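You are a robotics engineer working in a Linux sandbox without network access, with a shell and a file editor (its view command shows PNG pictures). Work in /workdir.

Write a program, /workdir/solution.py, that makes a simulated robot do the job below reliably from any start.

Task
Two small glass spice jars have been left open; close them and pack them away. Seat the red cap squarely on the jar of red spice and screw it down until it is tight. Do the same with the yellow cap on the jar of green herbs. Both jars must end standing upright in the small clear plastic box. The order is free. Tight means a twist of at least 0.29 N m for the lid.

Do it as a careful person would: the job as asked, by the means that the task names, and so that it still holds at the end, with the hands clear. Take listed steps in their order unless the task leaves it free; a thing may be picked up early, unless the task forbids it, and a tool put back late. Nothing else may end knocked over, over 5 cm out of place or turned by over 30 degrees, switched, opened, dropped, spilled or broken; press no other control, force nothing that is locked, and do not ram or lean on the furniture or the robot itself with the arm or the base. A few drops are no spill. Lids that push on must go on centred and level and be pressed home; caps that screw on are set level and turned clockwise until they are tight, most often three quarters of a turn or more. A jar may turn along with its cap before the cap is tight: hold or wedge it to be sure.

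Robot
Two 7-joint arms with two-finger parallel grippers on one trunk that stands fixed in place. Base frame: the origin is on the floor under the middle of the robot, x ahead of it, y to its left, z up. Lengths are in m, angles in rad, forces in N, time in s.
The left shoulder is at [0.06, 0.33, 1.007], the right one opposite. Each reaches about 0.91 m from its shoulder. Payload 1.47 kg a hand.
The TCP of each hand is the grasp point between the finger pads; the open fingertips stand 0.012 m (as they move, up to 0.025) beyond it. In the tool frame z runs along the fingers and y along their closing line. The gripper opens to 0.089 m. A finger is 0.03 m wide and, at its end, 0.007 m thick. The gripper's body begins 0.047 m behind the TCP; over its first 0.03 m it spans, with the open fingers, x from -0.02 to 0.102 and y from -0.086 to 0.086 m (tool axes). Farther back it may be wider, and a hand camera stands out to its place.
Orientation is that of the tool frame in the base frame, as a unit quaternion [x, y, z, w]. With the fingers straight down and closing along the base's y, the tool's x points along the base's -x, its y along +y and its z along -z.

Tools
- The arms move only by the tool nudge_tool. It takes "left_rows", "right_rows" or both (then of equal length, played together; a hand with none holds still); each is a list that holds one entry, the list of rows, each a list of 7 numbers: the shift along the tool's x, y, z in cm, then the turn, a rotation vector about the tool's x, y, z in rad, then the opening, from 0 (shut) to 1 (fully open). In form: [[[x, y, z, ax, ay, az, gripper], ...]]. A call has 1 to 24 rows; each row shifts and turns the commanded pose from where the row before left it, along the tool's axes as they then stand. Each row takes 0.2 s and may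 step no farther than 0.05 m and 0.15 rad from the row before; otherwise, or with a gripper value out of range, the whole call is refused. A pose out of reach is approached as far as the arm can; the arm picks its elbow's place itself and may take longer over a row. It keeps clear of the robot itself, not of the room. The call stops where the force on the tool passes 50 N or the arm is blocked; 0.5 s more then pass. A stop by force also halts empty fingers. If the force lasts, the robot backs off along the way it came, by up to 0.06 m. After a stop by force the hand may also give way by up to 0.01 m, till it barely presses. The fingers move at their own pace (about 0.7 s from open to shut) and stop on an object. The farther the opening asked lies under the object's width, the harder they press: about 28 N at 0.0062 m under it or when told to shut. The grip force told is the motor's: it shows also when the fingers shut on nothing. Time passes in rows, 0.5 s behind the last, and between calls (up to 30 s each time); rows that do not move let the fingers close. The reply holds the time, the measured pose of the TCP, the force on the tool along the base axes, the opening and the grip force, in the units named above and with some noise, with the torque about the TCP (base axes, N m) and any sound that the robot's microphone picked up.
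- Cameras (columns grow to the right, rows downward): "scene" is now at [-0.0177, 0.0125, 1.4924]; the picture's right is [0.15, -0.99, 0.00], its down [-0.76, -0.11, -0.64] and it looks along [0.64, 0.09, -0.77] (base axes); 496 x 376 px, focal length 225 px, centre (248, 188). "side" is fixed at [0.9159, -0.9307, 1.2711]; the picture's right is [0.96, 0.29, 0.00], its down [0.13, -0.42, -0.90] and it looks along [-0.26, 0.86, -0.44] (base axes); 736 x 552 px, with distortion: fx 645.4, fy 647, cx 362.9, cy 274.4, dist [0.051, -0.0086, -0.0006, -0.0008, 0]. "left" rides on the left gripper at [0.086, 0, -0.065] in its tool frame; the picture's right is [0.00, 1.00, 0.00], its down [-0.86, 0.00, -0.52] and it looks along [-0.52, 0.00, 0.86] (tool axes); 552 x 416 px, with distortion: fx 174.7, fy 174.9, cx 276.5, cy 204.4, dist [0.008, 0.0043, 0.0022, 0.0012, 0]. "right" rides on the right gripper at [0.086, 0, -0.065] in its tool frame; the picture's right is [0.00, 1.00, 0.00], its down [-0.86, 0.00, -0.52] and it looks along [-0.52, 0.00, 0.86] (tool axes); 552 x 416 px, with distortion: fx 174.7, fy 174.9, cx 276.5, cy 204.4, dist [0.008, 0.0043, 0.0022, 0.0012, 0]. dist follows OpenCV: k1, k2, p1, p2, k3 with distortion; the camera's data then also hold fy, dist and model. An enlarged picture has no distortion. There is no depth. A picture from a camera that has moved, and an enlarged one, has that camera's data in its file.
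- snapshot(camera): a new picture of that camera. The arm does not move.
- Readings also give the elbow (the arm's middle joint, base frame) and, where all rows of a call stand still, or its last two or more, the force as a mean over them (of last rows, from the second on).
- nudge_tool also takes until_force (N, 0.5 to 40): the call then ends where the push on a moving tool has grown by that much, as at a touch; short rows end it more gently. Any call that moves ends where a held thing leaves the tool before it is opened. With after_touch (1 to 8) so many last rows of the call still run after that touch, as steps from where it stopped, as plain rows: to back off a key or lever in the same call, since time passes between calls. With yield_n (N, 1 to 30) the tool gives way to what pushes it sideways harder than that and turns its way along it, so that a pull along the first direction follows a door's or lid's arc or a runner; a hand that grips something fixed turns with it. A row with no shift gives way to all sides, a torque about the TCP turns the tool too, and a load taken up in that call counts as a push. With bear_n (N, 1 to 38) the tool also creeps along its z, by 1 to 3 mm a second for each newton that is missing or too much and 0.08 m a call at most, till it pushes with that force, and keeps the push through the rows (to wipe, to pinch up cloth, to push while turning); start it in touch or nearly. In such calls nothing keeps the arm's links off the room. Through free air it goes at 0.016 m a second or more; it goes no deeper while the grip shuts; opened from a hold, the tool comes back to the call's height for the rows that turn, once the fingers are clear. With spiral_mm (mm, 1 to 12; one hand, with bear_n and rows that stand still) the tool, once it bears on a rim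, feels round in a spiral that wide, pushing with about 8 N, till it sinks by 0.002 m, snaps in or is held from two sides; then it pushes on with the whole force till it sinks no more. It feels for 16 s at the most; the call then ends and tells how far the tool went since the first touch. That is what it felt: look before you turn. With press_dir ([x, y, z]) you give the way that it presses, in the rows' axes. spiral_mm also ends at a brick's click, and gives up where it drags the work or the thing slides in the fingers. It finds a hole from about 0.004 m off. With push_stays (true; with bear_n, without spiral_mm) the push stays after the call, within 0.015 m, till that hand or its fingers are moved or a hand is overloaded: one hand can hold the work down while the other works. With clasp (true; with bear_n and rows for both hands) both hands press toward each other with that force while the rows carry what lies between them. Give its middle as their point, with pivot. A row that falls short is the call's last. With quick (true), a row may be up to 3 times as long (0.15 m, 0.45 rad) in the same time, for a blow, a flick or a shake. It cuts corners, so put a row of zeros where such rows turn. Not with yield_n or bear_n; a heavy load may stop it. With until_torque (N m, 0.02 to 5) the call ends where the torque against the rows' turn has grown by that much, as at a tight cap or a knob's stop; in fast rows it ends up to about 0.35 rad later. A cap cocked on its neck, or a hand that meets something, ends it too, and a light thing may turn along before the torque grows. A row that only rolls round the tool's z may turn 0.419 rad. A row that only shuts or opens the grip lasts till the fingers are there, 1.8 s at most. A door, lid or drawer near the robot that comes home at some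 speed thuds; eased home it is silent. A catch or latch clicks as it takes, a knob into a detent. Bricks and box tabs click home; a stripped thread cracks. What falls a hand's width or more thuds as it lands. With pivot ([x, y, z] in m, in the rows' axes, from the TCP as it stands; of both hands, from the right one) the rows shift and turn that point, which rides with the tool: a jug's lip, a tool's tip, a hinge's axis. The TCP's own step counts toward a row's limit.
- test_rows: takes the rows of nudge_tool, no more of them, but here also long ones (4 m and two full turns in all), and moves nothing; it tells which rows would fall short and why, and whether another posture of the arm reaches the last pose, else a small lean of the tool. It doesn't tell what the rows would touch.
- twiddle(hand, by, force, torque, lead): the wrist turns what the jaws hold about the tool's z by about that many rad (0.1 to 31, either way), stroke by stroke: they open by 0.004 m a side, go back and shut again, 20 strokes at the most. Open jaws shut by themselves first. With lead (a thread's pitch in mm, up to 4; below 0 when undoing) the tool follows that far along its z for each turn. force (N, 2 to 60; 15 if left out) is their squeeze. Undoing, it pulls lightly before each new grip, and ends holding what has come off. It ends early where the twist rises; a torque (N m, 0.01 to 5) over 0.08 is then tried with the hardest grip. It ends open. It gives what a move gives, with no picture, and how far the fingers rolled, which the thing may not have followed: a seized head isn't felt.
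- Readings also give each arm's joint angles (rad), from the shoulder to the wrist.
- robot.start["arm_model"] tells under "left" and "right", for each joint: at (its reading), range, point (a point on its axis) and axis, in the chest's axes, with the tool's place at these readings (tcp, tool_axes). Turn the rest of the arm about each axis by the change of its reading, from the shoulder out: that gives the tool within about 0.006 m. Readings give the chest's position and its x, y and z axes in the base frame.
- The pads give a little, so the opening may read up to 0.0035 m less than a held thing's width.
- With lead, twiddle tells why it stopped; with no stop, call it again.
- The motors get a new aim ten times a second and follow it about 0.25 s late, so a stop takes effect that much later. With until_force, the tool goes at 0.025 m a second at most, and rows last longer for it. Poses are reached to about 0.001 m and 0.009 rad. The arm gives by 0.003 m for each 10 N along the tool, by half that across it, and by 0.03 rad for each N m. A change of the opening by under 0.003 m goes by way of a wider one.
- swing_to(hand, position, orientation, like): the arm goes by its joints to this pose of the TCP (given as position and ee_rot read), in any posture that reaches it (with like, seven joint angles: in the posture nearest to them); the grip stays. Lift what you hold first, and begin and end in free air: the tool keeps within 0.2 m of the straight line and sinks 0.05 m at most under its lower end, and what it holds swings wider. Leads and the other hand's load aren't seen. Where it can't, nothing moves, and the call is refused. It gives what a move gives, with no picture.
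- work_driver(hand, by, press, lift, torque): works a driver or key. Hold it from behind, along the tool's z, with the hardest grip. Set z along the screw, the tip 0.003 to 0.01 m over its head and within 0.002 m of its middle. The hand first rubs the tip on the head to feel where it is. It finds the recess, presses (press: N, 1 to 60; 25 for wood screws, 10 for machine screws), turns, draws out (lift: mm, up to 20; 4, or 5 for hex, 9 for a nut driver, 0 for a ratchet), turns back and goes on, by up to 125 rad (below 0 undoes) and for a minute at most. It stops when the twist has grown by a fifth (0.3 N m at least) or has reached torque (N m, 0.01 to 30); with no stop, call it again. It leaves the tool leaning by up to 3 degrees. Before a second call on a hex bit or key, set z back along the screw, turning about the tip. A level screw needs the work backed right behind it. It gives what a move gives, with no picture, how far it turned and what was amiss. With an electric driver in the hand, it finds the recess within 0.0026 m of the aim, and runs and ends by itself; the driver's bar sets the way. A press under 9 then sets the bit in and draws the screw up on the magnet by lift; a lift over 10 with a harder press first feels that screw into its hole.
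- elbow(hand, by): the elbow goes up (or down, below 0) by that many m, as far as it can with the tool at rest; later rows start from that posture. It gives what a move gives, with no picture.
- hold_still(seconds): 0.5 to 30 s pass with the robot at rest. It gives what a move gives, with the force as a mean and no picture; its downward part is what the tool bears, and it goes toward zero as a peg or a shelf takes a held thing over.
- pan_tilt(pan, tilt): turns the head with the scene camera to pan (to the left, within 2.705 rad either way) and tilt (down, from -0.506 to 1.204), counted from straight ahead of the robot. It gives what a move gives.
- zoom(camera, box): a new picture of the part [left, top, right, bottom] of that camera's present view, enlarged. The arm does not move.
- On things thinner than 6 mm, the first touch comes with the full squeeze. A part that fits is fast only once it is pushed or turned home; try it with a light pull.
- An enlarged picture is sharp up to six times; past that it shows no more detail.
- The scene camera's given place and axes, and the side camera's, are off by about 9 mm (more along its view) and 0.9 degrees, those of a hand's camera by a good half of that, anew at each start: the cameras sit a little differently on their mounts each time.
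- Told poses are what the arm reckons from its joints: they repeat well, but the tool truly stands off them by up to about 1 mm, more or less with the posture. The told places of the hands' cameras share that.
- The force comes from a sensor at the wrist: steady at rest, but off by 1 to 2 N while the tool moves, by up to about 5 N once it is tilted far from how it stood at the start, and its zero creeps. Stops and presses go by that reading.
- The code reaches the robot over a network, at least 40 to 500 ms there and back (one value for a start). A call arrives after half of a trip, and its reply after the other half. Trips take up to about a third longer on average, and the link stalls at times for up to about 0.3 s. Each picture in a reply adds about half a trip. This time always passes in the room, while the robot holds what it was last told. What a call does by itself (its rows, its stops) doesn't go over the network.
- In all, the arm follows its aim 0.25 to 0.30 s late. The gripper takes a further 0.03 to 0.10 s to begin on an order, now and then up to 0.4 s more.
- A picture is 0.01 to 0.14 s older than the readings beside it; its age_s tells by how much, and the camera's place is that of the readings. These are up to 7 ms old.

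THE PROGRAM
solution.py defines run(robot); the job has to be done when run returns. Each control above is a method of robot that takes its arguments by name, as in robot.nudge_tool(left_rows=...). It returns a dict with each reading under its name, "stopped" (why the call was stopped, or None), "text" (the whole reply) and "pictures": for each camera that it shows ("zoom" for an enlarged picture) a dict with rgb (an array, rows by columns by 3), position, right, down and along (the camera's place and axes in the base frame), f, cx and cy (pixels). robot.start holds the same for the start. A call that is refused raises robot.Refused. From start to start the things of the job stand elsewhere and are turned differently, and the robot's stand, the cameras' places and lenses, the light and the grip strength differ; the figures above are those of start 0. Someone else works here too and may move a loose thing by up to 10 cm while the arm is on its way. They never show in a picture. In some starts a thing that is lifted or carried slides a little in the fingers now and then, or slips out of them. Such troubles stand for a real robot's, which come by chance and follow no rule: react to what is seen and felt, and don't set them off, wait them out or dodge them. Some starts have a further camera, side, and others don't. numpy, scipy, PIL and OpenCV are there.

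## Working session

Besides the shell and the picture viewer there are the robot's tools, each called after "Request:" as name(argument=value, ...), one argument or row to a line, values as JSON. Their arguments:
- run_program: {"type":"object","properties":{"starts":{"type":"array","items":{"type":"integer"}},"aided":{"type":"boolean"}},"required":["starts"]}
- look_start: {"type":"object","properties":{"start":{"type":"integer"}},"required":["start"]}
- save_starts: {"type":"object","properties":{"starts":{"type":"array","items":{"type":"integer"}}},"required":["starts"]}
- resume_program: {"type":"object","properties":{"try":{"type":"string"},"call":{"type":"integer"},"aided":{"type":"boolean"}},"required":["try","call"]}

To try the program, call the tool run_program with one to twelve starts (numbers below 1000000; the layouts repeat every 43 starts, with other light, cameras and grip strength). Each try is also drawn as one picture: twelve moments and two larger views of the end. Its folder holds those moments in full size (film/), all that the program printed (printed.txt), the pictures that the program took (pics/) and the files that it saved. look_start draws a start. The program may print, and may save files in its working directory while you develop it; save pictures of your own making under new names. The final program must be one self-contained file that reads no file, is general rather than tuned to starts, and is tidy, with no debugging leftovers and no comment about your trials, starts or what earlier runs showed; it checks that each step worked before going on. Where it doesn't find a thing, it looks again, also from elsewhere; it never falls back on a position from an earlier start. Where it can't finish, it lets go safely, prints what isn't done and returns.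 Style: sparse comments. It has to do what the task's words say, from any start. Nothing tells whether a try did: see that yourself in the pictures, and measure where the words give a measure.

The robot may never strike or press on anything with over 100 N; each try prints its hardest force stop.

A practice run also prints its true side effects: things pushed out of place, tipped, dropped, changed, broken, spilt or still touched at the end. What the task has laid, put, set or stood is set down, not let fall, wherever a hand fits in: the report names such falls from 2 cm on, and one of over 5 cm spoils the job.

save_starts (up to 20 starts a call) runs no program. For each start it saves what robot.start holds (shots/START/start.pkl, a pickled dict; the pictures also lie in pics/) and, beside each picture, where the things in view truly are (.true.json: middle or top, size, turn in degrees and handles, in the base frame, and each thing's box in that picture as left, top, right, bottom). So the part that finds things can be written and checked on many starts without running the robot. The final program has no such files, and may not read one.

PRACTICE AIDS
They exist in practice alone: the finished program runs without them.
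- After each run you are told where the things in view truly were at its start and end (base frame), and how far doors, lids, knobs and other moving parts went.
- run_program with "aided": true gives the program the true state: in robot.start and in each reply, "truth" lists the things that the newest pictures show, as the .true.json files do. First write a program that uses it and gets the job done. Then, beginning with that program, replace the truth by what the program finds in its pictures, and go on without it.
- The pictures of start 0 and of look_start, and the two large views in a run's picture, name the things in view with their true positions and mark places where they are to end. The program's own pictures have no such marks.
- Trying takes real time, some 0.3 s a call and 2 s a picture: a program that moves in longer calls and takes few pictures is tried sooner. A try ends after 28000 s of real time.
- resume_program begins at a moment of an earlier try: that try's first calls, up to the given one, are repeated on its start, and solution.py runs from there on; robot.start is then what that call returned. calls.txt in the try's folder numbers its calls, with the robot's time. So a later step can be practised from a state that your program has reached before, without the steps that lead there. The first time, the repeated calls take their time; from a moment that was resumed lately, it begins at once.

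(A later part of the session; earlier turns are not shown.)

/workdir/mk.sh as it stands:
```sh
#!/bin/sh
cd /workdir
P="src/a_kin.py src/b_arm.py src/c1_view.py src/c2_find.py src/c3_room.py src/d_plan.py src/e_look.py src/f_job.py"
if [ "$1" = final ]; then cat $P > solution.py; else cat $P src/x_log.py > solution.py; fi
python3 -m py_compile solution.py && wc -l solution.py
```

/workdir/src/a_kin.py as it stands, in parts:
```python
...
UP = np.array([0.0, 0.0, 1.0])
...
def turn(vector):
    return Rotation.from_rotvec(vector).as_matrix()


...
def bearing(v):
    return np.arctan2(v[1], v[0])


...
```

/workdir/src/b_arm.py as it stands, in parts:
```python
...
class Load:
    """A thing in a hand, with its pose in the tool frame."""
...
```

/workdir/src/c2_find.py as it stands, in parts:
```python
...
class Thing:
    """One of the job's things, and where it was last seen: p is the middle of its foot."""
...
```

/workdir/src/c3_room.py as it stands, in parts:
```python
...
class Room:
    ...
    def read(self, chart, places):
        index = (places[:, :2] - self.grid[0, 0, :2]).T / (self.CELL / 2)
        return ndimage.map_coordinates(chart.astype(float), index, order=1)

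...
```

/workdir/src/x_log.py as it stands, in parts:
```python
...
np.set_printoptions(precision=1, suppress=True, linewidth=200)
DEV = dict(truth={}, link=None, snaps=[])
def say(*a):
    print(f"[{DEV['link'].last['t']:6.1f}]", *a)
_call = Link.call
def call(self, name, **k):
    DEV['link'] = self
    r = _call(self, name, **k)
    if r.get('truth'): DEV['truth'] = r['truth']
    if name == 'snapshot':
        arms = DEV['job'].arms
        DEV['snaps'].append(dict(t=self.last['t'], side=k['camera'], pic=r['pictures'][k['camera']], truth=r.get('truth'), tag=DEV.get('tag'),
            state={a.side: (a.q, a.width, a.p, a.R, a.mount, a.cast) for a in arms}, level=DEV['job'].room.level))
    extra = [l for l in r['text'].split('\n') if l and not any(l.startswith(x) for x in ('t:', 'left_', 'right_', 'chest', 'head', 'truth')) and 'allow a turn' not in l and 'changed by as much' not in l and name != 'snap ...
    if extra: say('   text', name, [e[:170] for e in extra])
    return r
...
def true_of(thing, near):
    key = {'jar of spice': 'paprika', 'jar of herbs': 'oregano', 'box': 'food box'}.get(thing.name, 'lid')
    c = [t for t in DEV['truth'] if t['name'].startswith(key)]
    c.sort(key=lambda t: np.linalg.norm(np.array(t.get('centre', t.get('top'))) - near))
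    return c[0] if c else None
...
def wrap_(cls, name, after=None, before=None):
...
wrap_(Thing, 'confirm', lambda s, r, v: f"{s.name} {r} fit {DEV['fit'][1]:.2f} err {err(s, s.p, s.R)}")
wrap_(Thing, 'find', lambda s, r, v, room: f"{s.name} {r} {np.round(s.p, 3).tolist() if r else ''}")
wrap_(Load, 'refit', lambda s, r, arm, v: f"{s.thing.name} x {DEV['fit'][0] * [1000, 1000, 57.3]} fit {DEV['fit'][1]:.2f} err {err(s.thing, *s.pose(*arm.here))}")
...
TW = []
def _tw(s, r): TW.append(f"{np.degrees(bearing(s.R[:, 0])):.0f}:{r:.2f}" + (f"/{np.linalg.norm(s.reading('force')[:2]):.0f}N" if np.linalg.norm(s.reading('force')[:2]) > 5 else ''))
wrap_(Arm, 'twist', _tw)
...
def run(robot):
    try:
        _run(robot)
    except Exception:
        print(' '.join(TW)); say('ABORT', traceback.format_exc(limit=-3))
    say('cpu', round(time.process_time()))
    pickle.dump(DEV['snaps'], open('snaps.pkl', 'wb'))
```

View /workdir/v/a.png

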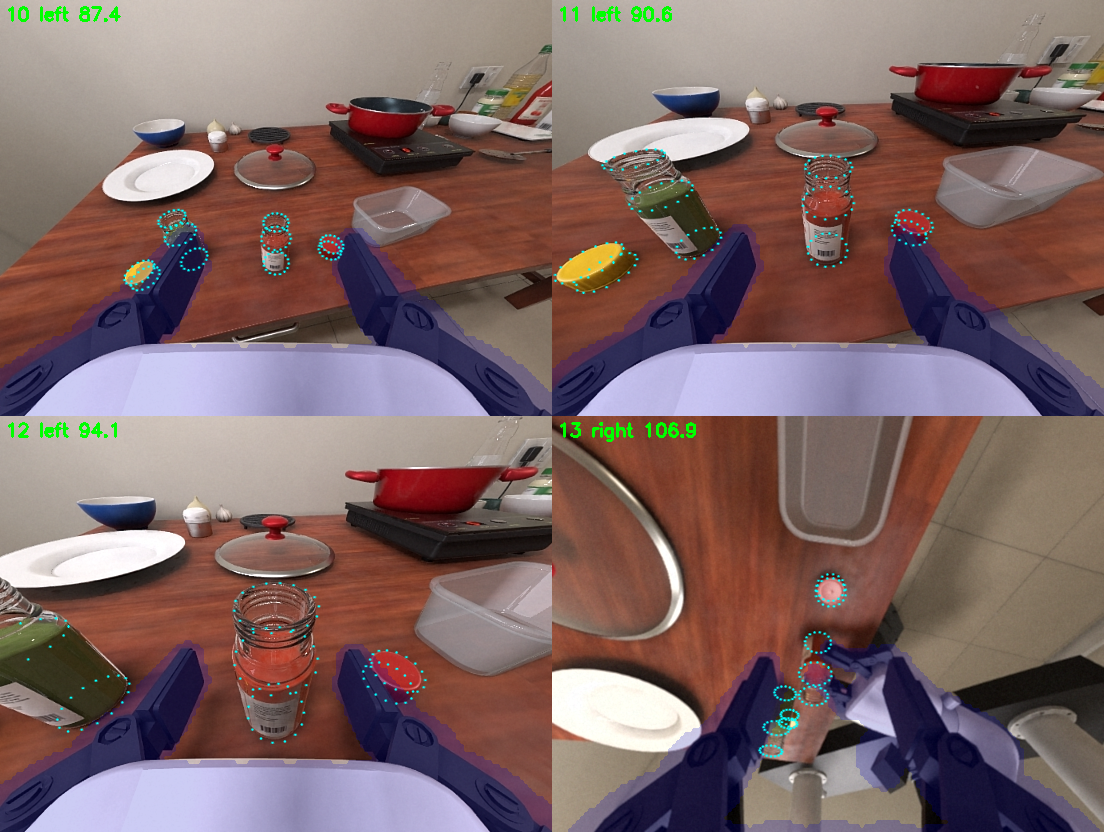

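```bash
cd /workdir && python3 - <<'EOF'
s=open('src/x_log.py').read()
s=s.replace("wrap_(Thing, 'find'","""CHEAT = True
if CHEAT:
    _confirm = Thing.confirm
    def confirm(self, views):
        p0, R0 = self.p, self.R
        r = _confirm(self, views); t = true_of(self, p0)
        DEV['snaps'][-1]['tag'] = ('confirm', self.name, getattr(self, 'capped', False), p0)
        if t is None: return r
        q = np.array(t.get('centre', t.get('top')))
        self.p = np.array([*q[:2], p0[2]])
        if 'top' in t: self.R = turn(np.radians(t['yaw']) * UP)
        return True
    Thing.confirm = confirm
    _refit = Load.refit
    def refit(self, arm, views):
        p0, R0 = self.p, self.R
        for e in DEV['snaps'][-len(views):]: e['tag'] = ('refit', self.thing.name, arm.side, p0, R0)
        try: _refit(self, arm, views)
        except Failed as e: say(e)
        self.p, self.R = p0, R0
    Load.refit = refit
wrap_(Thing, 'find'""")
s=s.replace("""wrap_(Thing, 'find', lambda s, r, v, room: f"{s.name} {r} {np.round(s.p, 3).tolist() if r else ''}")""","""wrap_(Thing, 'find', lambda s, r, v, room: f"{s.name} {r} {np.round(s.p, 3).tolist() if r else ''}" if not r or len(v) < 8 else '')""")
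open('src/x_log.py','w').write(s)
EOF
./mk.sh
```

```text
1359 solution.py
```

Request:
run_program(
  starts=[6],
  aided=true,
)

```text
start 6: the program ran to its end; ended at 238 s after 141 calls; force stops 0; side effects: spice jar tipped; spice jar was dropped, not set down; picture: runs/013_start6/film.png
truly, at the start (base frame, m): paprika jar middle [0.533, -0.003, 0.81], turned -151.0 degrees; oregano jar middle [0.46, 0.12, 0.81], turned -150.0 degrees; food box top [0.728, -0.149, 0.764], turned 143.0 degrees; lid middle [0.396, 0.156, 0.769], turned -45.0 degrees; serving plate middle [0.583, 0.407, 0.772], turned -45.0 degrees; lid middle [0.608, -0.07, 0.769], turned -45.0 degrees; left table drawer middle [0.6, 0.106, 0.661], slid to 0.0 (shut 0.0, open 0.32); food box middle [0.728, -0.149, 0.79], turned 143.0 degrees; glass pan lid middle [0.802, 0.181, 0.796], turned -15.0 degrees
truly, at the end (base frame, m): paprika jar middle [0.61, -0.116, 0.782], turned -163.0 degrees; oregano jar middle [0.46, 0.12, 0.81], turned -150.0 degrees; food box top [0.728, -0.149, 0.764], turned 143.0 degrees; lid middle [0.623, -0.159, 0.782], turned 17.0 degrees; food box middle [0.728, -0.149, 0.79], turned 143.0 degrees; left table drawer middle [0.6, 0.106, 0.661], slid to 0.0 (shut 0.0, open 0.32); lid middle [0.396, 0.156, 0.769], turned -45.0 degrees; glass pan lid middle [0.802, 0.181, 0.796], turned -15.0 degrees; less heat key middle [0.965, -0.095, 0.822], slid to -0.0 (shut 0.0, open 0.002); serving plate middle [0.583, 0.407, 0.772], turned -45.0 degrees
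truly, parts that move: left table drawer slides from 0 (shut) to 320 (open) mm: 0 at the start, 0 to 0 on the way, 0 at the end; less heat key slides from 0 (shut) to 2 (open) mm: -0 at the start, -0 to -0 on the way, -0 at the end; more heat key slides from 0 (shut) to 2 (open) mm: -0 at the start, -0 to -0 on the way, -0 at the end; dial turns from 0 (shut) to 355 (open) degrees: 0 at the start, 0 to 0 on the way, 0 at the end
[ 100.9] confirm red cap False fit 0.00 err [ 0.7  0.6 -0.9] tilt 0/0 
[ 103.5] confirm red cap False fit 0.42 err [ 0.   0.  -0.9] tilt 0/0 
[ 106.7] confirm red cap False fit 0.23 err [ 0.   0.  -0.9] tilt 0/0 
[ 109.9] take red cap ease 0.83 w 0.0392 F 19.7 force [ 0.7  0.3 -0.3] err [-1.8  0.3 -0.9] tilt 0/0 
[ 117.9] refit red cap x [  4.3   2.4 -12.1] fit 0.30 err [-2.  -1.4 -1.5] tilt 0/0 
[ 128.2]    text nudge_tool ['the right tool went since the first touch: [-0.0008, -0.0026, -0.0114]', 'stopped in row 6 (right hand): it sank and bears again, or is held from two sides; the commanded pose is now the measured one']
[ 128.2] seat z 88.2 force [-0.6  0.8  0.6] err [-1.5 -1.1 -0.9] tilt 0/0 
[ 174.4]    text nudge_tool ['stopped in row 4 (right hand): the torque grew by the amount asked; the commanded pose is now the measured one']
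[ 198.8] screw z 85.2 34:0.00 -0:0.00 68:0.00 -0:0.00 68:0.00 -0:0.02 68:-0.01 -0:0.04 68:-0.01 57:-0.17 52:0.21 47:0.28 44:0.33 42:0.37 41:0.38 40:0.38 39:0.37 38:0.37 37:0.38 36:0.36 35:0.45 
[ 214.5] confirm box True fit 0.72 err [-0.2 -0.1] yaw -0.4 
[ 214.5] moving_plans right pitch 66 ease 0.62 (5s)
[ 224.2] confirm jar of spice True fit 0.40 err [ 2.1  1.3 -0.9] tilt 0/0 
[ 226.8] confirm jar of spice True fit 0.40 err [ 1.5  1.5 -0.9] tilt 0/0 
[ 230.1] confirm jar of spice True fit 0.59 err [ 0.4  0.6 -0.9] tilt 0/0 
[ 233.2] take jar of spice ease 0.62 w 0.0424 F 19.8 force [-0.1 -0.3 -0.3] err [ 0.4 -0.2 -0.9] tilt 0/0 
[ 238.4]    text nudge_tool ['stopped in row 5 (right hand): the held thing left the tool; the commanded pose is now the measured one']
34:0.00 -0:0.00 68:0.00 -0:0.00 68:0.00 -0:0.02 68:-0.01 -0:0.04 68:-0.01 57:-0.17 52:0.21 47:0.28 44:0.33 42:0.37 41:0.38 40:0.38 39:0.37 38:0.37 37:0.38 36:0.36 35:0.45
[ 238.4] ABORT Traceback (most recent call last):
  File "solution.py", line 1241, in pack
    self.carry(arm, [(poses[0][0] + arm.load.pose(*arm.here)[0] - planned, poses[0][1])] + poses[1:3])
    ~~~~~~~~~~^^^^^^^^^^^^^^^^^^^^^^^^^^^^^^^^^^^^^^^^^^^^^^^^^^^^^^^^^^^^^^^^^^^^^^^^^^^^^^^^^^^^^^^^
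  File "solution.py", line 1018, in carry
    arm.move(p, R, step=0.015)
    ~~~~~~~~^^^^^^^^^^^^^^^^^^
  File "solution.py", line 252, in move
    raise Failed(f"the {self.side} hand did not get there: {stopped or 'out of reach'}")
<run_path>.Failed: the right hand did not get there: stopped in row 5 (right hand): the held thing left the tool; the commanded pose is now the measured one

[ 238.4] cpu 25
```

```bash
cd /workdir && head -12 runs/013_start6/printed.txt; tail -12 runs/013_start6/calls.txt | cut -c1-260; ls runs/013_start6 runs/013_start6/film
```

```text
[  60.4] survey level 0.7591 (14s)
[  74.7] arrange jar of spice holder left az 34 shift [0. 0. 0.] ease 1.00 
[  83.5] confirm jar of spice True fit 0.41 err [ 1.3  3.1 -0.9] tilt 0/0 
[  86.5] confirm jar of spice True fit 0.50 err [ 2.3  5.4 -0.9] tilt 0/0 
[  89.9] confirm jar of spice True fit 0.45 err [-0.   2.5 -0.9] tilt 0/0 
[  93.3] take jar of spice ease 1.00 w 0.0424 F 19.9 force [-0.2 -0.4 -0.1] err [-0.5  0.3 -0.9] tilt 0/0 
[ 100.9] confirm red cap False fit 0.00 err [ 0.7  0.6 -0.9] tilt 0/0 
[ 103.5] confirm red cap False fit 0.42 err [ 0.   0.  -0.9] tilt 0/0 
[ 106.7] confirm red cap False fit 0.23 err [ 0.   0.  -0.9] tilt 0/0 
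[ 109.9] take red cap ease 0.83 w 0.0392 F 19.7 force [ 0.7  0.3 -0.3] err [-1.8  0.3 -0.9] tilt 0/0 
[ 117.9] refit red cap x [  4.3   2.4 -12.1] fit 0.30 err [-2.  -1.4 -1.5] tilt 0/0 
[ 128.2]    text nudge_tool ['the right tool went since the first touch: [-0.0008, -0.0026, -0.0114]', 'stopped in row 6 (right hand): it sank and bears again, or is held from two sides; the commanded pose is now the measured one']
130 223.3 s swing_to
131 224.2 s nudge_tool
132 224.3 s snapshot
133 226.8 s nudge_tool
134 227.0 s snapshot
135 230.1 s nudge_tool
136 230.2 s snapshot
137 231.3 s nudge_tool
138 233.2 s nudge_tool
139 234.3 s nudge_tool
140 236.0 s nudge_tool
141 238.4 s nudge_tool
runs/013_start6:
calls.txt
film
film.png
pics
printed.txt
snaps.pkl
solution.py

runs/013_start6/film:
00_0s.png
01_20s.png
02_33s.png
03_54s.png
04_80s.png
05_93s.png
06_114s.png
07_128s.png
08_154s.png
09_182s.png
10_204s.png
11_238s.png
```

View /workdir/runs/013_start6/film.png

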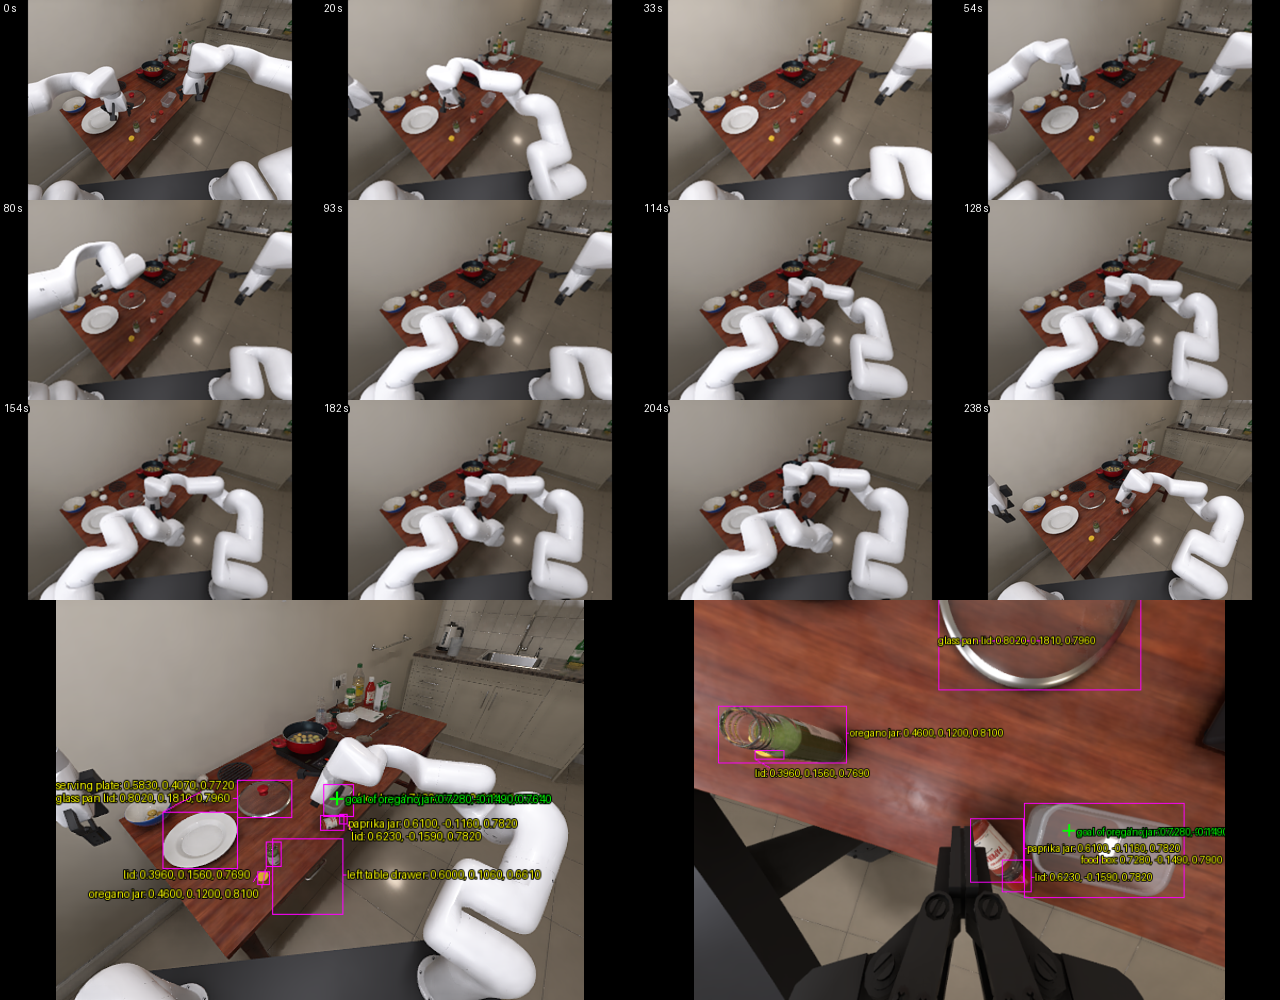

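```bash
cd /workdir && python3 - <<'EOF'
s=open('src/x_log.py').read()
s=s.replace('''    print(f"[{DEV['link'].last['t']:6.1f}]", *a)''','''    with open('log.txt', 'a') as f: print(f"[{DEV['link'].last['t']:5.0f} #{DEV['n']}]", *a, file=f)''')
s=s.replace("DEV = dict(truth={},","DEV = dict(n=0, truth={},").replace("    DEV['link'] = self\n","    DEV['link'] = self; DEV['n'] += 1\n")
s=s.replace("print(' '.join(TW)); say('ABORT', traceback.format_exc(limit=-3))","say('ABORT', traceback.format_exc(limit=-3)); print(traceback.format_exc(limit=0))")
s=s.replace("""def _tw(s, r): TW.append(f"{np.degrees(bearing(s.R[:, 0])):.0f}:{r:.2f}" +""","""def yaws(s):
    out = []
    for key in (('lid',), ('paprika', 'oregano')):
        c = [t for t in DEV['truth'] if t['name'].startswith(key) and np.linalg.norm(t['centre'][:2] - s.p[:2]) < 0.02]
        out.append(f"{c[0]['yaw']:.0f}" if c else '?')
    return '(' + ','.join(out) + ')'
def _tw(s, r): TW.append(f"{np.degrees(bearing(s.R[:, 0])):.0f}:{r:.2f}" + yaws(s) +""")
open('src/x_log.py','w').write(s)
EOF
./mk.sh
```

```text
1365 solution.py
```

Request:
run_program(
  starts=[0,1,27,36],
  aided=true,
)

```text
start 0: the program ran to its end; ended at 226 s after 121 calls; force stops 0; side effects: none; picture: runs/014_start0/film.png
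truly, at the start (base frame, m): paprika jar middle [0.527, 0.078, 0.81], turned -32.0 degrees; oregano jar middle [0.521, 0.211, 0.81], turned -173.0 degrees; food box top [0.917, -0.346, 0.764], turned -30.0 degrees; lid middle [0.431, 0.12, 0.769], turned -45.0 degrees; serving plate middle [0.619, 0.371, 0.772], turned -45.0 degrees; lid middle [0.643, -0.106, 0.769], turned -45.0 degrees
truly, at the end (base frame, m): paprika jar middle [0.527, 0.079, 0.81], turned -33.0 degrees; oregano jar middle [0.521, 0.211, 0.81], turned -173.0 degrees; food box top [0.917, -0.346, 0.764], turned -30.0 degrees; lid middle [0.527, 0.079, 0.854], turned 50.0 degrees; lid middle [0.431, 0.12, 0.769], turned -45.0 degrees; left table drawer middle [0.636, 0.07, 0.661], slid to 0.0 (shut 0.0, open 0.32); serving plate middle [0.619, 0.371, 0.772], turned -45.0 degrees; glass pan lid middle [0.838, 0.145, 0.796], turned -15.0 degrees
truly, parts that move: less heat key slides from 0 (shut) to 2 (open) mm: -0 at the start, -0 to -0 on the way, -0 at the end; left table drawer slides from 0 (shut) to 320 (open) mm: 0 at the start, 0 to 0 on the way, 0 at the end; dial turns from 0 (shut) to 355 (open) degrees: 0 at the start, 0 to 0 on the way, 0 at the end; more heat key slides from 0 (shut) to 2 (open) mm: -0 at the start, -0 to -0 on the way, -0 at the end
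<run_path>.Blocked: no clear way for the left arm

start 1: the program ran to its end; ended at 87 s after 39 calls; force stops 0; side effects: none; picture: runs/014_start1/film.png
truly, at the start (base frame, m): paprika jar middle [0.299, -0.413, 0.81], turned -68.0 degrees; oregano jar middle [0.369, -0.345, 0.81], turned 123.0 degrees; food box top [0.34, -0.702, 0.764], turned 99.0 degrees; lid middle [0.34, -0.17, 0.769], turned -90.0 degrees; lid middle [0.33, -0.48, 0.769], turned -90.0 degrees; serving plate middle [0.65, -0.125, 0.772], turned -90.0 degrees; food box middle [0.34, -0.702, 0.79], turned 99.0 degrees; less heat key middle [0.565, -0.75, 0.822], slid to -0.0 (shut 0.0, open 0.002); glass pan lid middle [0.645, -0.44, 0.796], turned -60.0 degrees; left table drawer middle [0.449, -0.35, 0.661], slid to 0.0 (shut 0.0, open 0.32)
truly, at the end (base frame, m): paprika jar middle [0.299, -0.413, 0.81], turned -68.0 degrees; oregano jar middle [0.369, -0.345, 0.81], turned 123.0 degrees; food box top [0.34, -0.702, 0.764], turned 99.0 degrees; serving plate middle [0.65, -0.125, 0.772], turned -90.0 degrees; lid middle [0.33, -0.48, 0.769], turned -90.0 degrees; food box middle [0.34, -0.702, 0.79], turned 99.0 degrees; lid middle [0.34, -0.17, 0.769], turned -90.0 degrees; spare potato middle [0.898, -0.041, 0.781], turned -30.0 degrees; spare potato middle [0.899, -0.079, 0.78], turned 30.0 degrees; potato bowl middle [0.915, -0.06, 0.795], turned -90.0 degrees; glass pan lid middle [0.645, -0.44, 0.796], turned -60.0 degrees; dial middle [0.822, -0.265, 0.808], turned to 0.0 degrees (shut 0.0, open 355.0)
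truly, parts that move: less heat key slides from 0 (shut) to 2 (open) mm: -0 at the start, -0 to -0 on the way, -0 at the end; left table drawer slides from 0 (shut) to 320 (open) mm: 0 at the start, 0 to 0 on the way, 0 at the end; more heat key slides from 0 (shut) to 2 (open) mm: -0 at the start, -0 to -0 on the way, -0 at the end; hob power key slides from 0 (shut) to 2 (open) mm: -0 at the start, -0 to -0 on the way, -0 at the end; dial turns from 0 (shut) to 355 (open) degrees: 0 at the start, 0 to 0 on the way, 0 at the end
Refused: it found no way there; nothing moved

During handling of the above exception, another exception occurred:

<run_path>.Failed: swing_to was refused: it found no way there; nothing moved

start 27: the program ran to its end; ended at 238 s after 148 calls; force stops 0; side effects: none; picture: runs/014_start27/film.png
truly, at the start (base frame, m): paprika jar middle [0.465, -0.066, 0.81], turned 105.0 degrees; oregano jar middle [0.53, 0.183, 0.81], turned -118.0 degrees; food box top [0.607, -0.316, 0.764], turned -159.0 degrees; lid middle [0.53, 0.02, 0.769], turned -90.0 degrees; food box middle [0.607, -0.316, 0.79], turned -159.0 degrees; lid middle [0.54, 0.33, 0.769], turned -90.0 degrees; less heat key middle [0.765, -0.25, 0.822], slid to -0.0 (shut 0.0, open 0.002); more heat key middle [0.764, -0.36, 0.822], slid to -0.0 (shut 0.0, open 0.002)
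truly, at the end (base frame, m): paprika jar middle [0.623, -0.309, 0.814], turned 106.0 degrees; oregano jar middle [0.53, 0.183, 0.81], turned -118.0 degrees; food box top [0.607, -0.316, 0.764], turned -159.0 degrees; lid middle [0.623, -0.309, 0.858], turned -25.0 degrees; lid middle [0.54, 0.33, 0.769], turned -90.0 degrees; food box middle [0.607, -0.316, 0.79], turned -159.0 degrees
truly, parts that move: less heat key slides from 0 (shut) to 2 (open) mm: -0 at the start, -0 to -0 on the way, -0 at the end; more heat key slides from 0 (shut) to 2 (open) mm: -0 at the start, -0 to -0 on the way, -0 at the end; hob power key slides from 0 (shut) to 2 (open) mm: -0 at the start, -0 to -0 on the way, -0 at the end; right table drawer slides from 0 (shut) to 320 (open) mm: 0 at the start, 0 to 0 on the way, 0 at the end; left table drawer slides from 0 (shut) to 320 (open) mm: 0 at the start, 0 to 0 on the way, 0 at the end; dial turns from 0 (shut) to 355 (open) degrees: 0 at the start, 0 to 0 on the way, 0 at the end
<run_path>.Failed: the right arm did not get there: other posture

start 36: the program ran to its end; ended at 416 s after 257 calls; force stops 0; side effects: none; picture: runs/014_start36/film.png
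truly, at the start (base frame, m): paprika jar middle [0.738, -0.058, 0.81], turned 89.0 degrees; oregano jar middle [0.568, -0.097, 0.81], turned 173.0 degrees; food box top [0.815, -0.308, 0.764], turned -66.0 degrees; lid middle [0.467, 0.085, 0.769], turned -45.0 degrees; lid middle [0.679, -0.141, 0.769], turned -45.0 degrees; serving plate middle [0.654, 0.336, 0.772], turned -45.0 degrees; food box middle [0.815, -0.308, 0.79], turned -66.0 degrees
truly, at the end (base frame, m): paprika jar middle [0.826, -0.333, 0.814], turned 88.0 degrees; oregano jar middle [0.802, -0.275, 0.814], turned 174.0 degrees; food box top [0.815, -0.308, 0.764], turned -66.0 degrees
truly, parts that move: left table drawer slides from 0 (shut) to 320 (open) mm: 0 at the start, 0 to 0 on the way, 0 at the end; less heat key slides from 0 (shut) to 2 (open) mm: -0 at the start, -0 to -0 on the way, -0 at the end; dial turns from 0 (shut) to 355 (open) degrees: 0 at the start, 0 to 0 on the way, 0 at the end; more heat key slides from 0 (shut) to 2 (open) mm: -0 at the start, -0 to -0 on the way, -0 at the end; hob power key slides from 0 (shut) to 2 (open) mm: -0 at the start, -0 to -0 on the way, -0 at the end
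```

```bash
cd /workdir && for s in 0 1 27 36; do echo == $s; cut -c1-420 runs/014_start$s/log.txt | grep -v '^ *[~^]*$'; done
```

```text
== 0
[   69 #37] survey level 0.7598 (18s)
[   86 #39] arrange jar of spice holder left az 63 shift [0. 0. 0.] ease 1.00 (2s)
[   97 #44] confirm jar of spice True fit 0.42 err [-1.2  4.9 -0.2] tilt 0/0 
[  100 #46] confirm jar of spice True fit 0.49 err [-0.5  6.4 -0.2] tilt 0/0 
[  104 #48] confirm jar of spice True fit 0.42 err [-1.1  4.2 -0.2] tilt 0/0 
[  107 #50] take jar of spice ease 1.00 w 0.0424 F 28.1 force [-1.4 -0.7  1. ] err [ 0.2 -0.1 -0.2] tilt 0/0 
[  116 #55] confirm red cap True fit 0.73 err [ 0.6  0.7 -0.2] tilt 0/0 
[  119 #57] confirm red cap True fit 0.79 err [ 0.6  1.1 -0.2] tilt 0/0 
[  122 #59] confirm red cap True fit 0.78 err [ 0.1  0.9 -0.2] tilt 0/0 
[  125 #61] take red cap ease 1.00 w 0.0388 F 27.8 force [ 0.1 -0.1  0. ] err [-0.4 -0.4 -0.2] tilt 0/0 
[  134 #67] refit red cap x [ 15.7  11.4 -23.9] fit 0.63 err [ 0.2  0.  -4. ] tilt 1/0 
[  140 #69] seat z 85.8 force [ 0.3 -0.1  0. ] err [-0.1 -0.8 -0.2] tilt 0/0 
[  192 #95]    text nudge_tool ['stopped in row 4 (right hand): the torque grew by the amount asked; the commanded pose is now the measured one']
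[  218 #116] screw z 84.4 64:0.00(-39,-32) 30:0.05(-73,-32) 98:0.01(-73,-32) 29:0.05(-141,-32) 98:0.00(-141,-32) 29:0.03(150,-32) 98:0.01(150,-32) 29:0.04(81,-32) 98:0.01(81,-32) 87:-0.15(71,-32) 82:0.23(66,-33) 77:0.30(61,-33) 74:0.35(58,-33) 73:0.36(56,-33) 71:0.38(55,-33) 70:0.40(54,-33) 69:0.39(52,-33) 68:0.39(52,-33) 67:0.39(50,-33) 66:0.43(49,-33) 
[  226 #121] ABORT Traceback (most recent call last):
  File "solution.py", line 890, in look_at
    self.park(arm.other)
  File "solution.py", line 886, in park
    self.planner.travel(arm, self.planner.plans(arm, paths, [(arm.hand(), ())]))
  File "solution.py", line 855, in travel
    raise Blocked(f"no clear way for the {arm.side} arm")
<run_path>.Blocked: no clear way for the left arm
[  226 #121] cpu 31
== 1
[   37 #21] look_at left FAILED (array([ 0.4, -0.2,  0.8]), 1.3, 0.84, 0.4) 
[   56 #33] survey level 0.7593 (16s)
[   72 #35] arrange jar of spice holder left az -61 shift [ 0. 35.  0.] ease 0.02 (9s)
[   87 #39] ABORT Traceback (most recent call last):
  File "solution.py", line 166, in call
    reply = getattr(self.robot, name)(**arguments)
    return self._answer()
Refused: it found no way there; nothing moved
During handling of the above exception, another exception occurred:
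Traceback (most recent call last):
  File "solution.py", line 265, in swing
    reply = self.link.call("swing_to", hand=self.side, position=p[0].tolist(),
  File "solution.py", line 1278, in call
    r = _call(self, name, **k)
  File "solution.py", line 168, in call
    raise Failed(f"{name} was refused: {why}")
<run_path>.Failed: swing_to was refused: it found no way there; nothing moved
[   87 #39] cpu 26
== 27
[   50 #33] survey level 0.7585 (18s)
[   67 #35] arrange jar of spice holder right az -24 shift [0. 0. 0.] ease 1.00 (2s)
[   76 #40] confirm jar of spice True fit 0.43 err [-13.3   6.1  -1.5] tilt 0/0 
[   79 #42] confirm jar of spice True fit 0.41 err [-2.7  2.3 -1.5] tilt 0/0 
[   82 #44] confirm jar of spice True fit 0.39 err [ 0.8  1.5 -1.5] tilt 0/0 
[   85 #46] take jar of spice ease 1.00 w 0.042 F 21.0 force [ 0.9 -1.4  2.3] err [-1.  -0.  -1.5] tilt 0/0 
[   93 #51] confirm red cap True fit 0.76 err [-0.6 -1.4 -1.5] tilt 0/0 
[   96 #53] confirm red cap True fit 0.79 err [ 0.5 -0.6 -1.5] tilt 0/0 
[   99 #55] confirm red cap True fit 0.64 err [-2.2 -0.5 -1.5] tilt 0/0 
[  102 #57] take red cap ease 0.89 w 0.0393 F 20.7 force [-0.2 -0.3  0. ] err [ 0.  -0.5 -1.5] tilt 0/0 
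[  108 #63] the red cap is not to be seen in the left hand
[  108 #63] refit red cap x [  0.    1.5 -13.5] fit 0.20 err [-0.  -0.2 -1.5] tilt 0/0 
[  112 #65] seat z 89.4 force [ 0.  -0.6  0.3] err [ 0.4 -0.8 -1.5] tilt 0/0 
[  160 #91]    text nudge_tool ['stopped in row 4 (left hand): the torque grew by the amount asked; the commanded pose is now the measured one']
[  182 #114] screw z 84.8 -25:-0.01(-115,105) -59:0.01(-149,105) 10:-0.01(-149,105) -59:0.03(143,105) 10:0.00(143,105) -59:0.04(74,105) 10:0.00(74,106) -59:0.04(5,105) 10:0.00(5,106) 1:-0.08(-4,106) -4:0.22(-9,105) -9:0.29(-13,105) -12:0.32(-16,105) -14:0.37(-19,105) -16:0.38(-20,105) -16:0.38(-21,105) -18:0.38(-22,105) -19:0.39(-23,105) -20:0.39(-25,105) -21:0.39(-26,105) -22:0.46(-26,105) 
[  196 #123] confirm box True fit 0.71 err [-2.4 -0.2] yaw -0.5 
[  196 #123] moving_plans right pitch 90 ease 0.78 (4s)
[  207 #128] confirm jar of spice False fit 0.00 err [ 0.4 -0.8 -1.5] tilt 0/0 
[  209 #130] confirm jar of spice True fit 0.53 err [-1.   1.3 -1.5] tilt 0/0 
[  212 #132] confirm jar of spice False fit 0.00 err [ 0.   0.  -1.5] tilt 0/0 
[  215 #134] take jar of spice ease 0.78 w 0.042 F 20.6 force [-0.4  0.3  0.3] err [ 0.1  0.1 -1.5] tilt 0/0 
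[  221 #138] confirm box True fit 0.76 err [-1.4  0.2] yaw -0.2 
[  224 #140] confirm box True fit 0.73 err [-0.9 -0.5] yaw -0.5 
[  230 #143] set_down z 80.9 force [0.  0.6 0.3] 
[  235 #147] confirm jar of spice False fit 0.00 err [-0.2 -0.5 -1.5] tilt 0/0 
[  238 #148] ABORT Traceback (most recent call last):
  File "solution.py", line 886, in park
    self.planner.travel(arm, self.planner.plans(arm, paths, [(arm.hand(), ())]))
  File "solution.py", line 853, in travel
    arm.swing(q)
  File "solution.py", line 268, in swing
    raise Failed(f"the {self.side} arm did not get there: {reply['stopped'] or 'other posture'}")
<run_path>.Failed: the right arm did not get there: other posture
[  238 #148] cpu 29
== 36
[   59 #37] survey level 0.7595 (18s)
[   78 #39] arrange jar of spice holder left az -53 shift [-103.9   60.     0. ] ease 0.65 (3s)
[   86 #44] confirm jar of spice True fit 0.33 err [ 4.  -1.  -0.5] tilt 0/0 
[   89 #46] confirm jar of spice True fit 0.42 err [ 4.5 -1.1 -0.5] tilt 0/0 
[   92 #48] confirm jar of spice True fit 0.33 err [-0.8 -1.6 -0.5] tilt 0/0 
[   95 #50] take jar of spice ease 0.65 w 0.0425 F 28.0 force [-0.5  0.3  1. ] err [ 0.1  0.1 -0.5] tilt 0/0 
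[  100 #53] set_down z 49.1 force [-0.4 -0.1  0.5] 
[  109 #58] confirm red cap True fit 0.74 err [ 1.7 -0.4 -0.5] tilt 0/0 
[  111 #60] confirm red cap True fit 0.78 err [ 0.8 -0.6 -0.5] tilt 0/0 
[  114 #62] confirm red cap True fit 0.79 err [ 0.8 -0.5 -0.5] tilt 0/0 
[  117 #64] take red cap ease 1.00 w 0.0391 F 27.3 force [-0.2 -0.1  0.2] err [-0.9  0.  -0.5] tilt 0/0 
[  124 #70] refit red cap x [  1.3   3.4 -18.1] fit 0.35 err [-0.4 -0.6 -0.7] tilt 1/1 
[  128 #72] seat z 88.3 force [-0.4 -0.2  0.6] err [-0.6 -0.5 -0.5] tilt 0/0 
[  176 #98]    text nudge_tool ['stopped in row 4 (right hand): the torque grew by the amount asked; the commanded pose is now the measured one']
[  196 #119] screw z 83.6 -52:0.02(-38,89) -87:0.01(-72,89) -18:0.01(-72,89) -87:0.05(-141,89) -18:0.02(-141,89) -87:0.04(151,89) -18:0.02(151,89) -87:0.05(83,89) -18:0.01(83,89) -28:-0.16(72,89) -33:0.25(67,89) -38:0.29(63,88) -41:0.34(60,88) -43:0.39(58,88) -44:0.40(56,88) -45:0.40(55,88) -47:0.39(54,88) -48:0.40(53,88) -49:0.38(52,88) -50:0.42(51,88) 
[  214 #130] confirm box True fit 0.66 err [-0.9 -0.8] yaw -0.7 
[  214 #130] moving_plans right pitch 66 ease 0.62 (3s)
[  222 #134] confirm jar of spice True fit 0.55 err [ 1.1 -1.  -0.5] tilt 0/0 
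[  224 #136] confirm jar of spice True fit 0.47 err [ 0.8 -1.3 -0.5] tilt 0/0 
[  227 #138] confirm jar of spice True fit 0.59 err [ 0.9 -2.6 -0.5] tilt 0/0 
[  230 #140] take jar of spice ease 0.62 w 0.0428 F 27.8 force [-0.4  0.   0. ] err [ 1.1 -0.2 -0.5] tilt 0/0 
[  236 #144] confirm box True fit 0.61 err [-0.7 -0.2] yaw -1.1 
[  240 #146] confirm box True fit 0.72 err [-0.5 -1. ] yaw -0.5 
[  246 #149] set_down z 81.0 force [-0.1 -0.1  0.4] 
[  251 #153] confirm jar of spice True fit 0.53 err [ 1.   0.1 -0.5] tilt 0/0 
[  254 #154] arrange jar of herbs holder right az 105 shift [0. 0. 0.] ease 1.00 (5s)
[  265 #159] confirm jar of herbs True fit 0.63 err [ 2.6  0.6 -0.5] tilt 0/0 
[  268 #161] confirm jar of herbs True fit 0.71 err [ 0.4  0.6 -0.5] tilt 0/0 
[  272 #163] confirm jar of herbs True fit 0.64 err [ 1.6 -3.1 -0.5] tilt 0/0 
[  274 #165] take jar of herbs ease 1.00 w 0.0425 F 27.7 force [-0.1  0.1  0.2] err [ 0.4 -0.9 -0.5] tilt 0/0 
[  281 #170] confirm yellow cap True fit 0.79 err [-0.2  2.3 -0.5] tilt 0/0 
[  284 #172] confirm yellow cap True fit 0.83 err [-0.3  2.1 -0.5] tilt 0/0 
[  287 #174] confirm yellow cap True fit 0.83 err [ 0.2  1.2 -0.5] tilt 0/0 
[  290 #176] take yellow cap ease 0.74 w 0.0391 F 27.6 force [-0.7  0.3  0. ] err [-0.8 -0.4 -0.5] tilt 0/0 
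[  301 #183] refit yellow cap x [-1.7  1.2 -1.1] fit 0.80 err [ 0.5  0.1 -0.7] tilt 0/0 
[  305 #185] seat z 89.0 force [-0.6  0.   0.6] err [-0.4  0.2 -0.5] tilt 0/0 
[  350 #211]    text nudge_tool ['stopped in row 3 (left hand): the torque grew by the amount asked; the commanded pose is now the measured one']
[  361 #222] screw z 84.4 105:0.02(120,173) 71:0.04(86,173) 139:0.01(86,173) 70:0.04(18,173) 139:0.01(18,173) 70:0.04(-51,173) 139:0.01(-51,173) 71:0.05(-119,173) 139:0.01(-119,173) 131:-0.15(-127,173) 126:0.28(-132,173) 122:0.32(-136,172) 120:0.39(-138,172) 119:0.40(-139,172) 117:0.43(-141,172) 
[  377 #232] confirm box True fit 0.60 err [-1.1 -1.2] yaw -1.0 
[  377 #232] moving_plans right pitch 66 ease 0.32 (3s)
[  385 #237] confirm jar of herbs True fit 0.52 err [ 0.9 -1.4 -0.5] tilt 0/0 
[  388 #239] confirm jar of herbs True fit 0.63 err [ 1.1 -1.2 -0.5] tilt 0/0 
[  391 #241] confirm jar of herbs True fit 0.66 err [ 1.4 -1.1 -0.5] tilt 0/0 
[  394 #243] take jar of herbs ease 0.32 w 0.0428 F 27.7 force [-0.8  0.1  0.2] err [ 0.   0.  -0.5] tilt 0/0 
[  399 #247] confirm box True fit 0.60 err [-0.6 -1.1] yaw -0.6 
[  402 #249] confirm box True fit 0.61 err [-0.5  0. ] yaw -0.9 
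[  408 #252] set_down z 79.8 force [-0.8 -0.1  0.3] 
[  414 #256] confirm jar of herbs True fit 0.54 err [ 1.7 -1.2 -0.5] tilt 0/0 
[  416 #257] cpu 42
```

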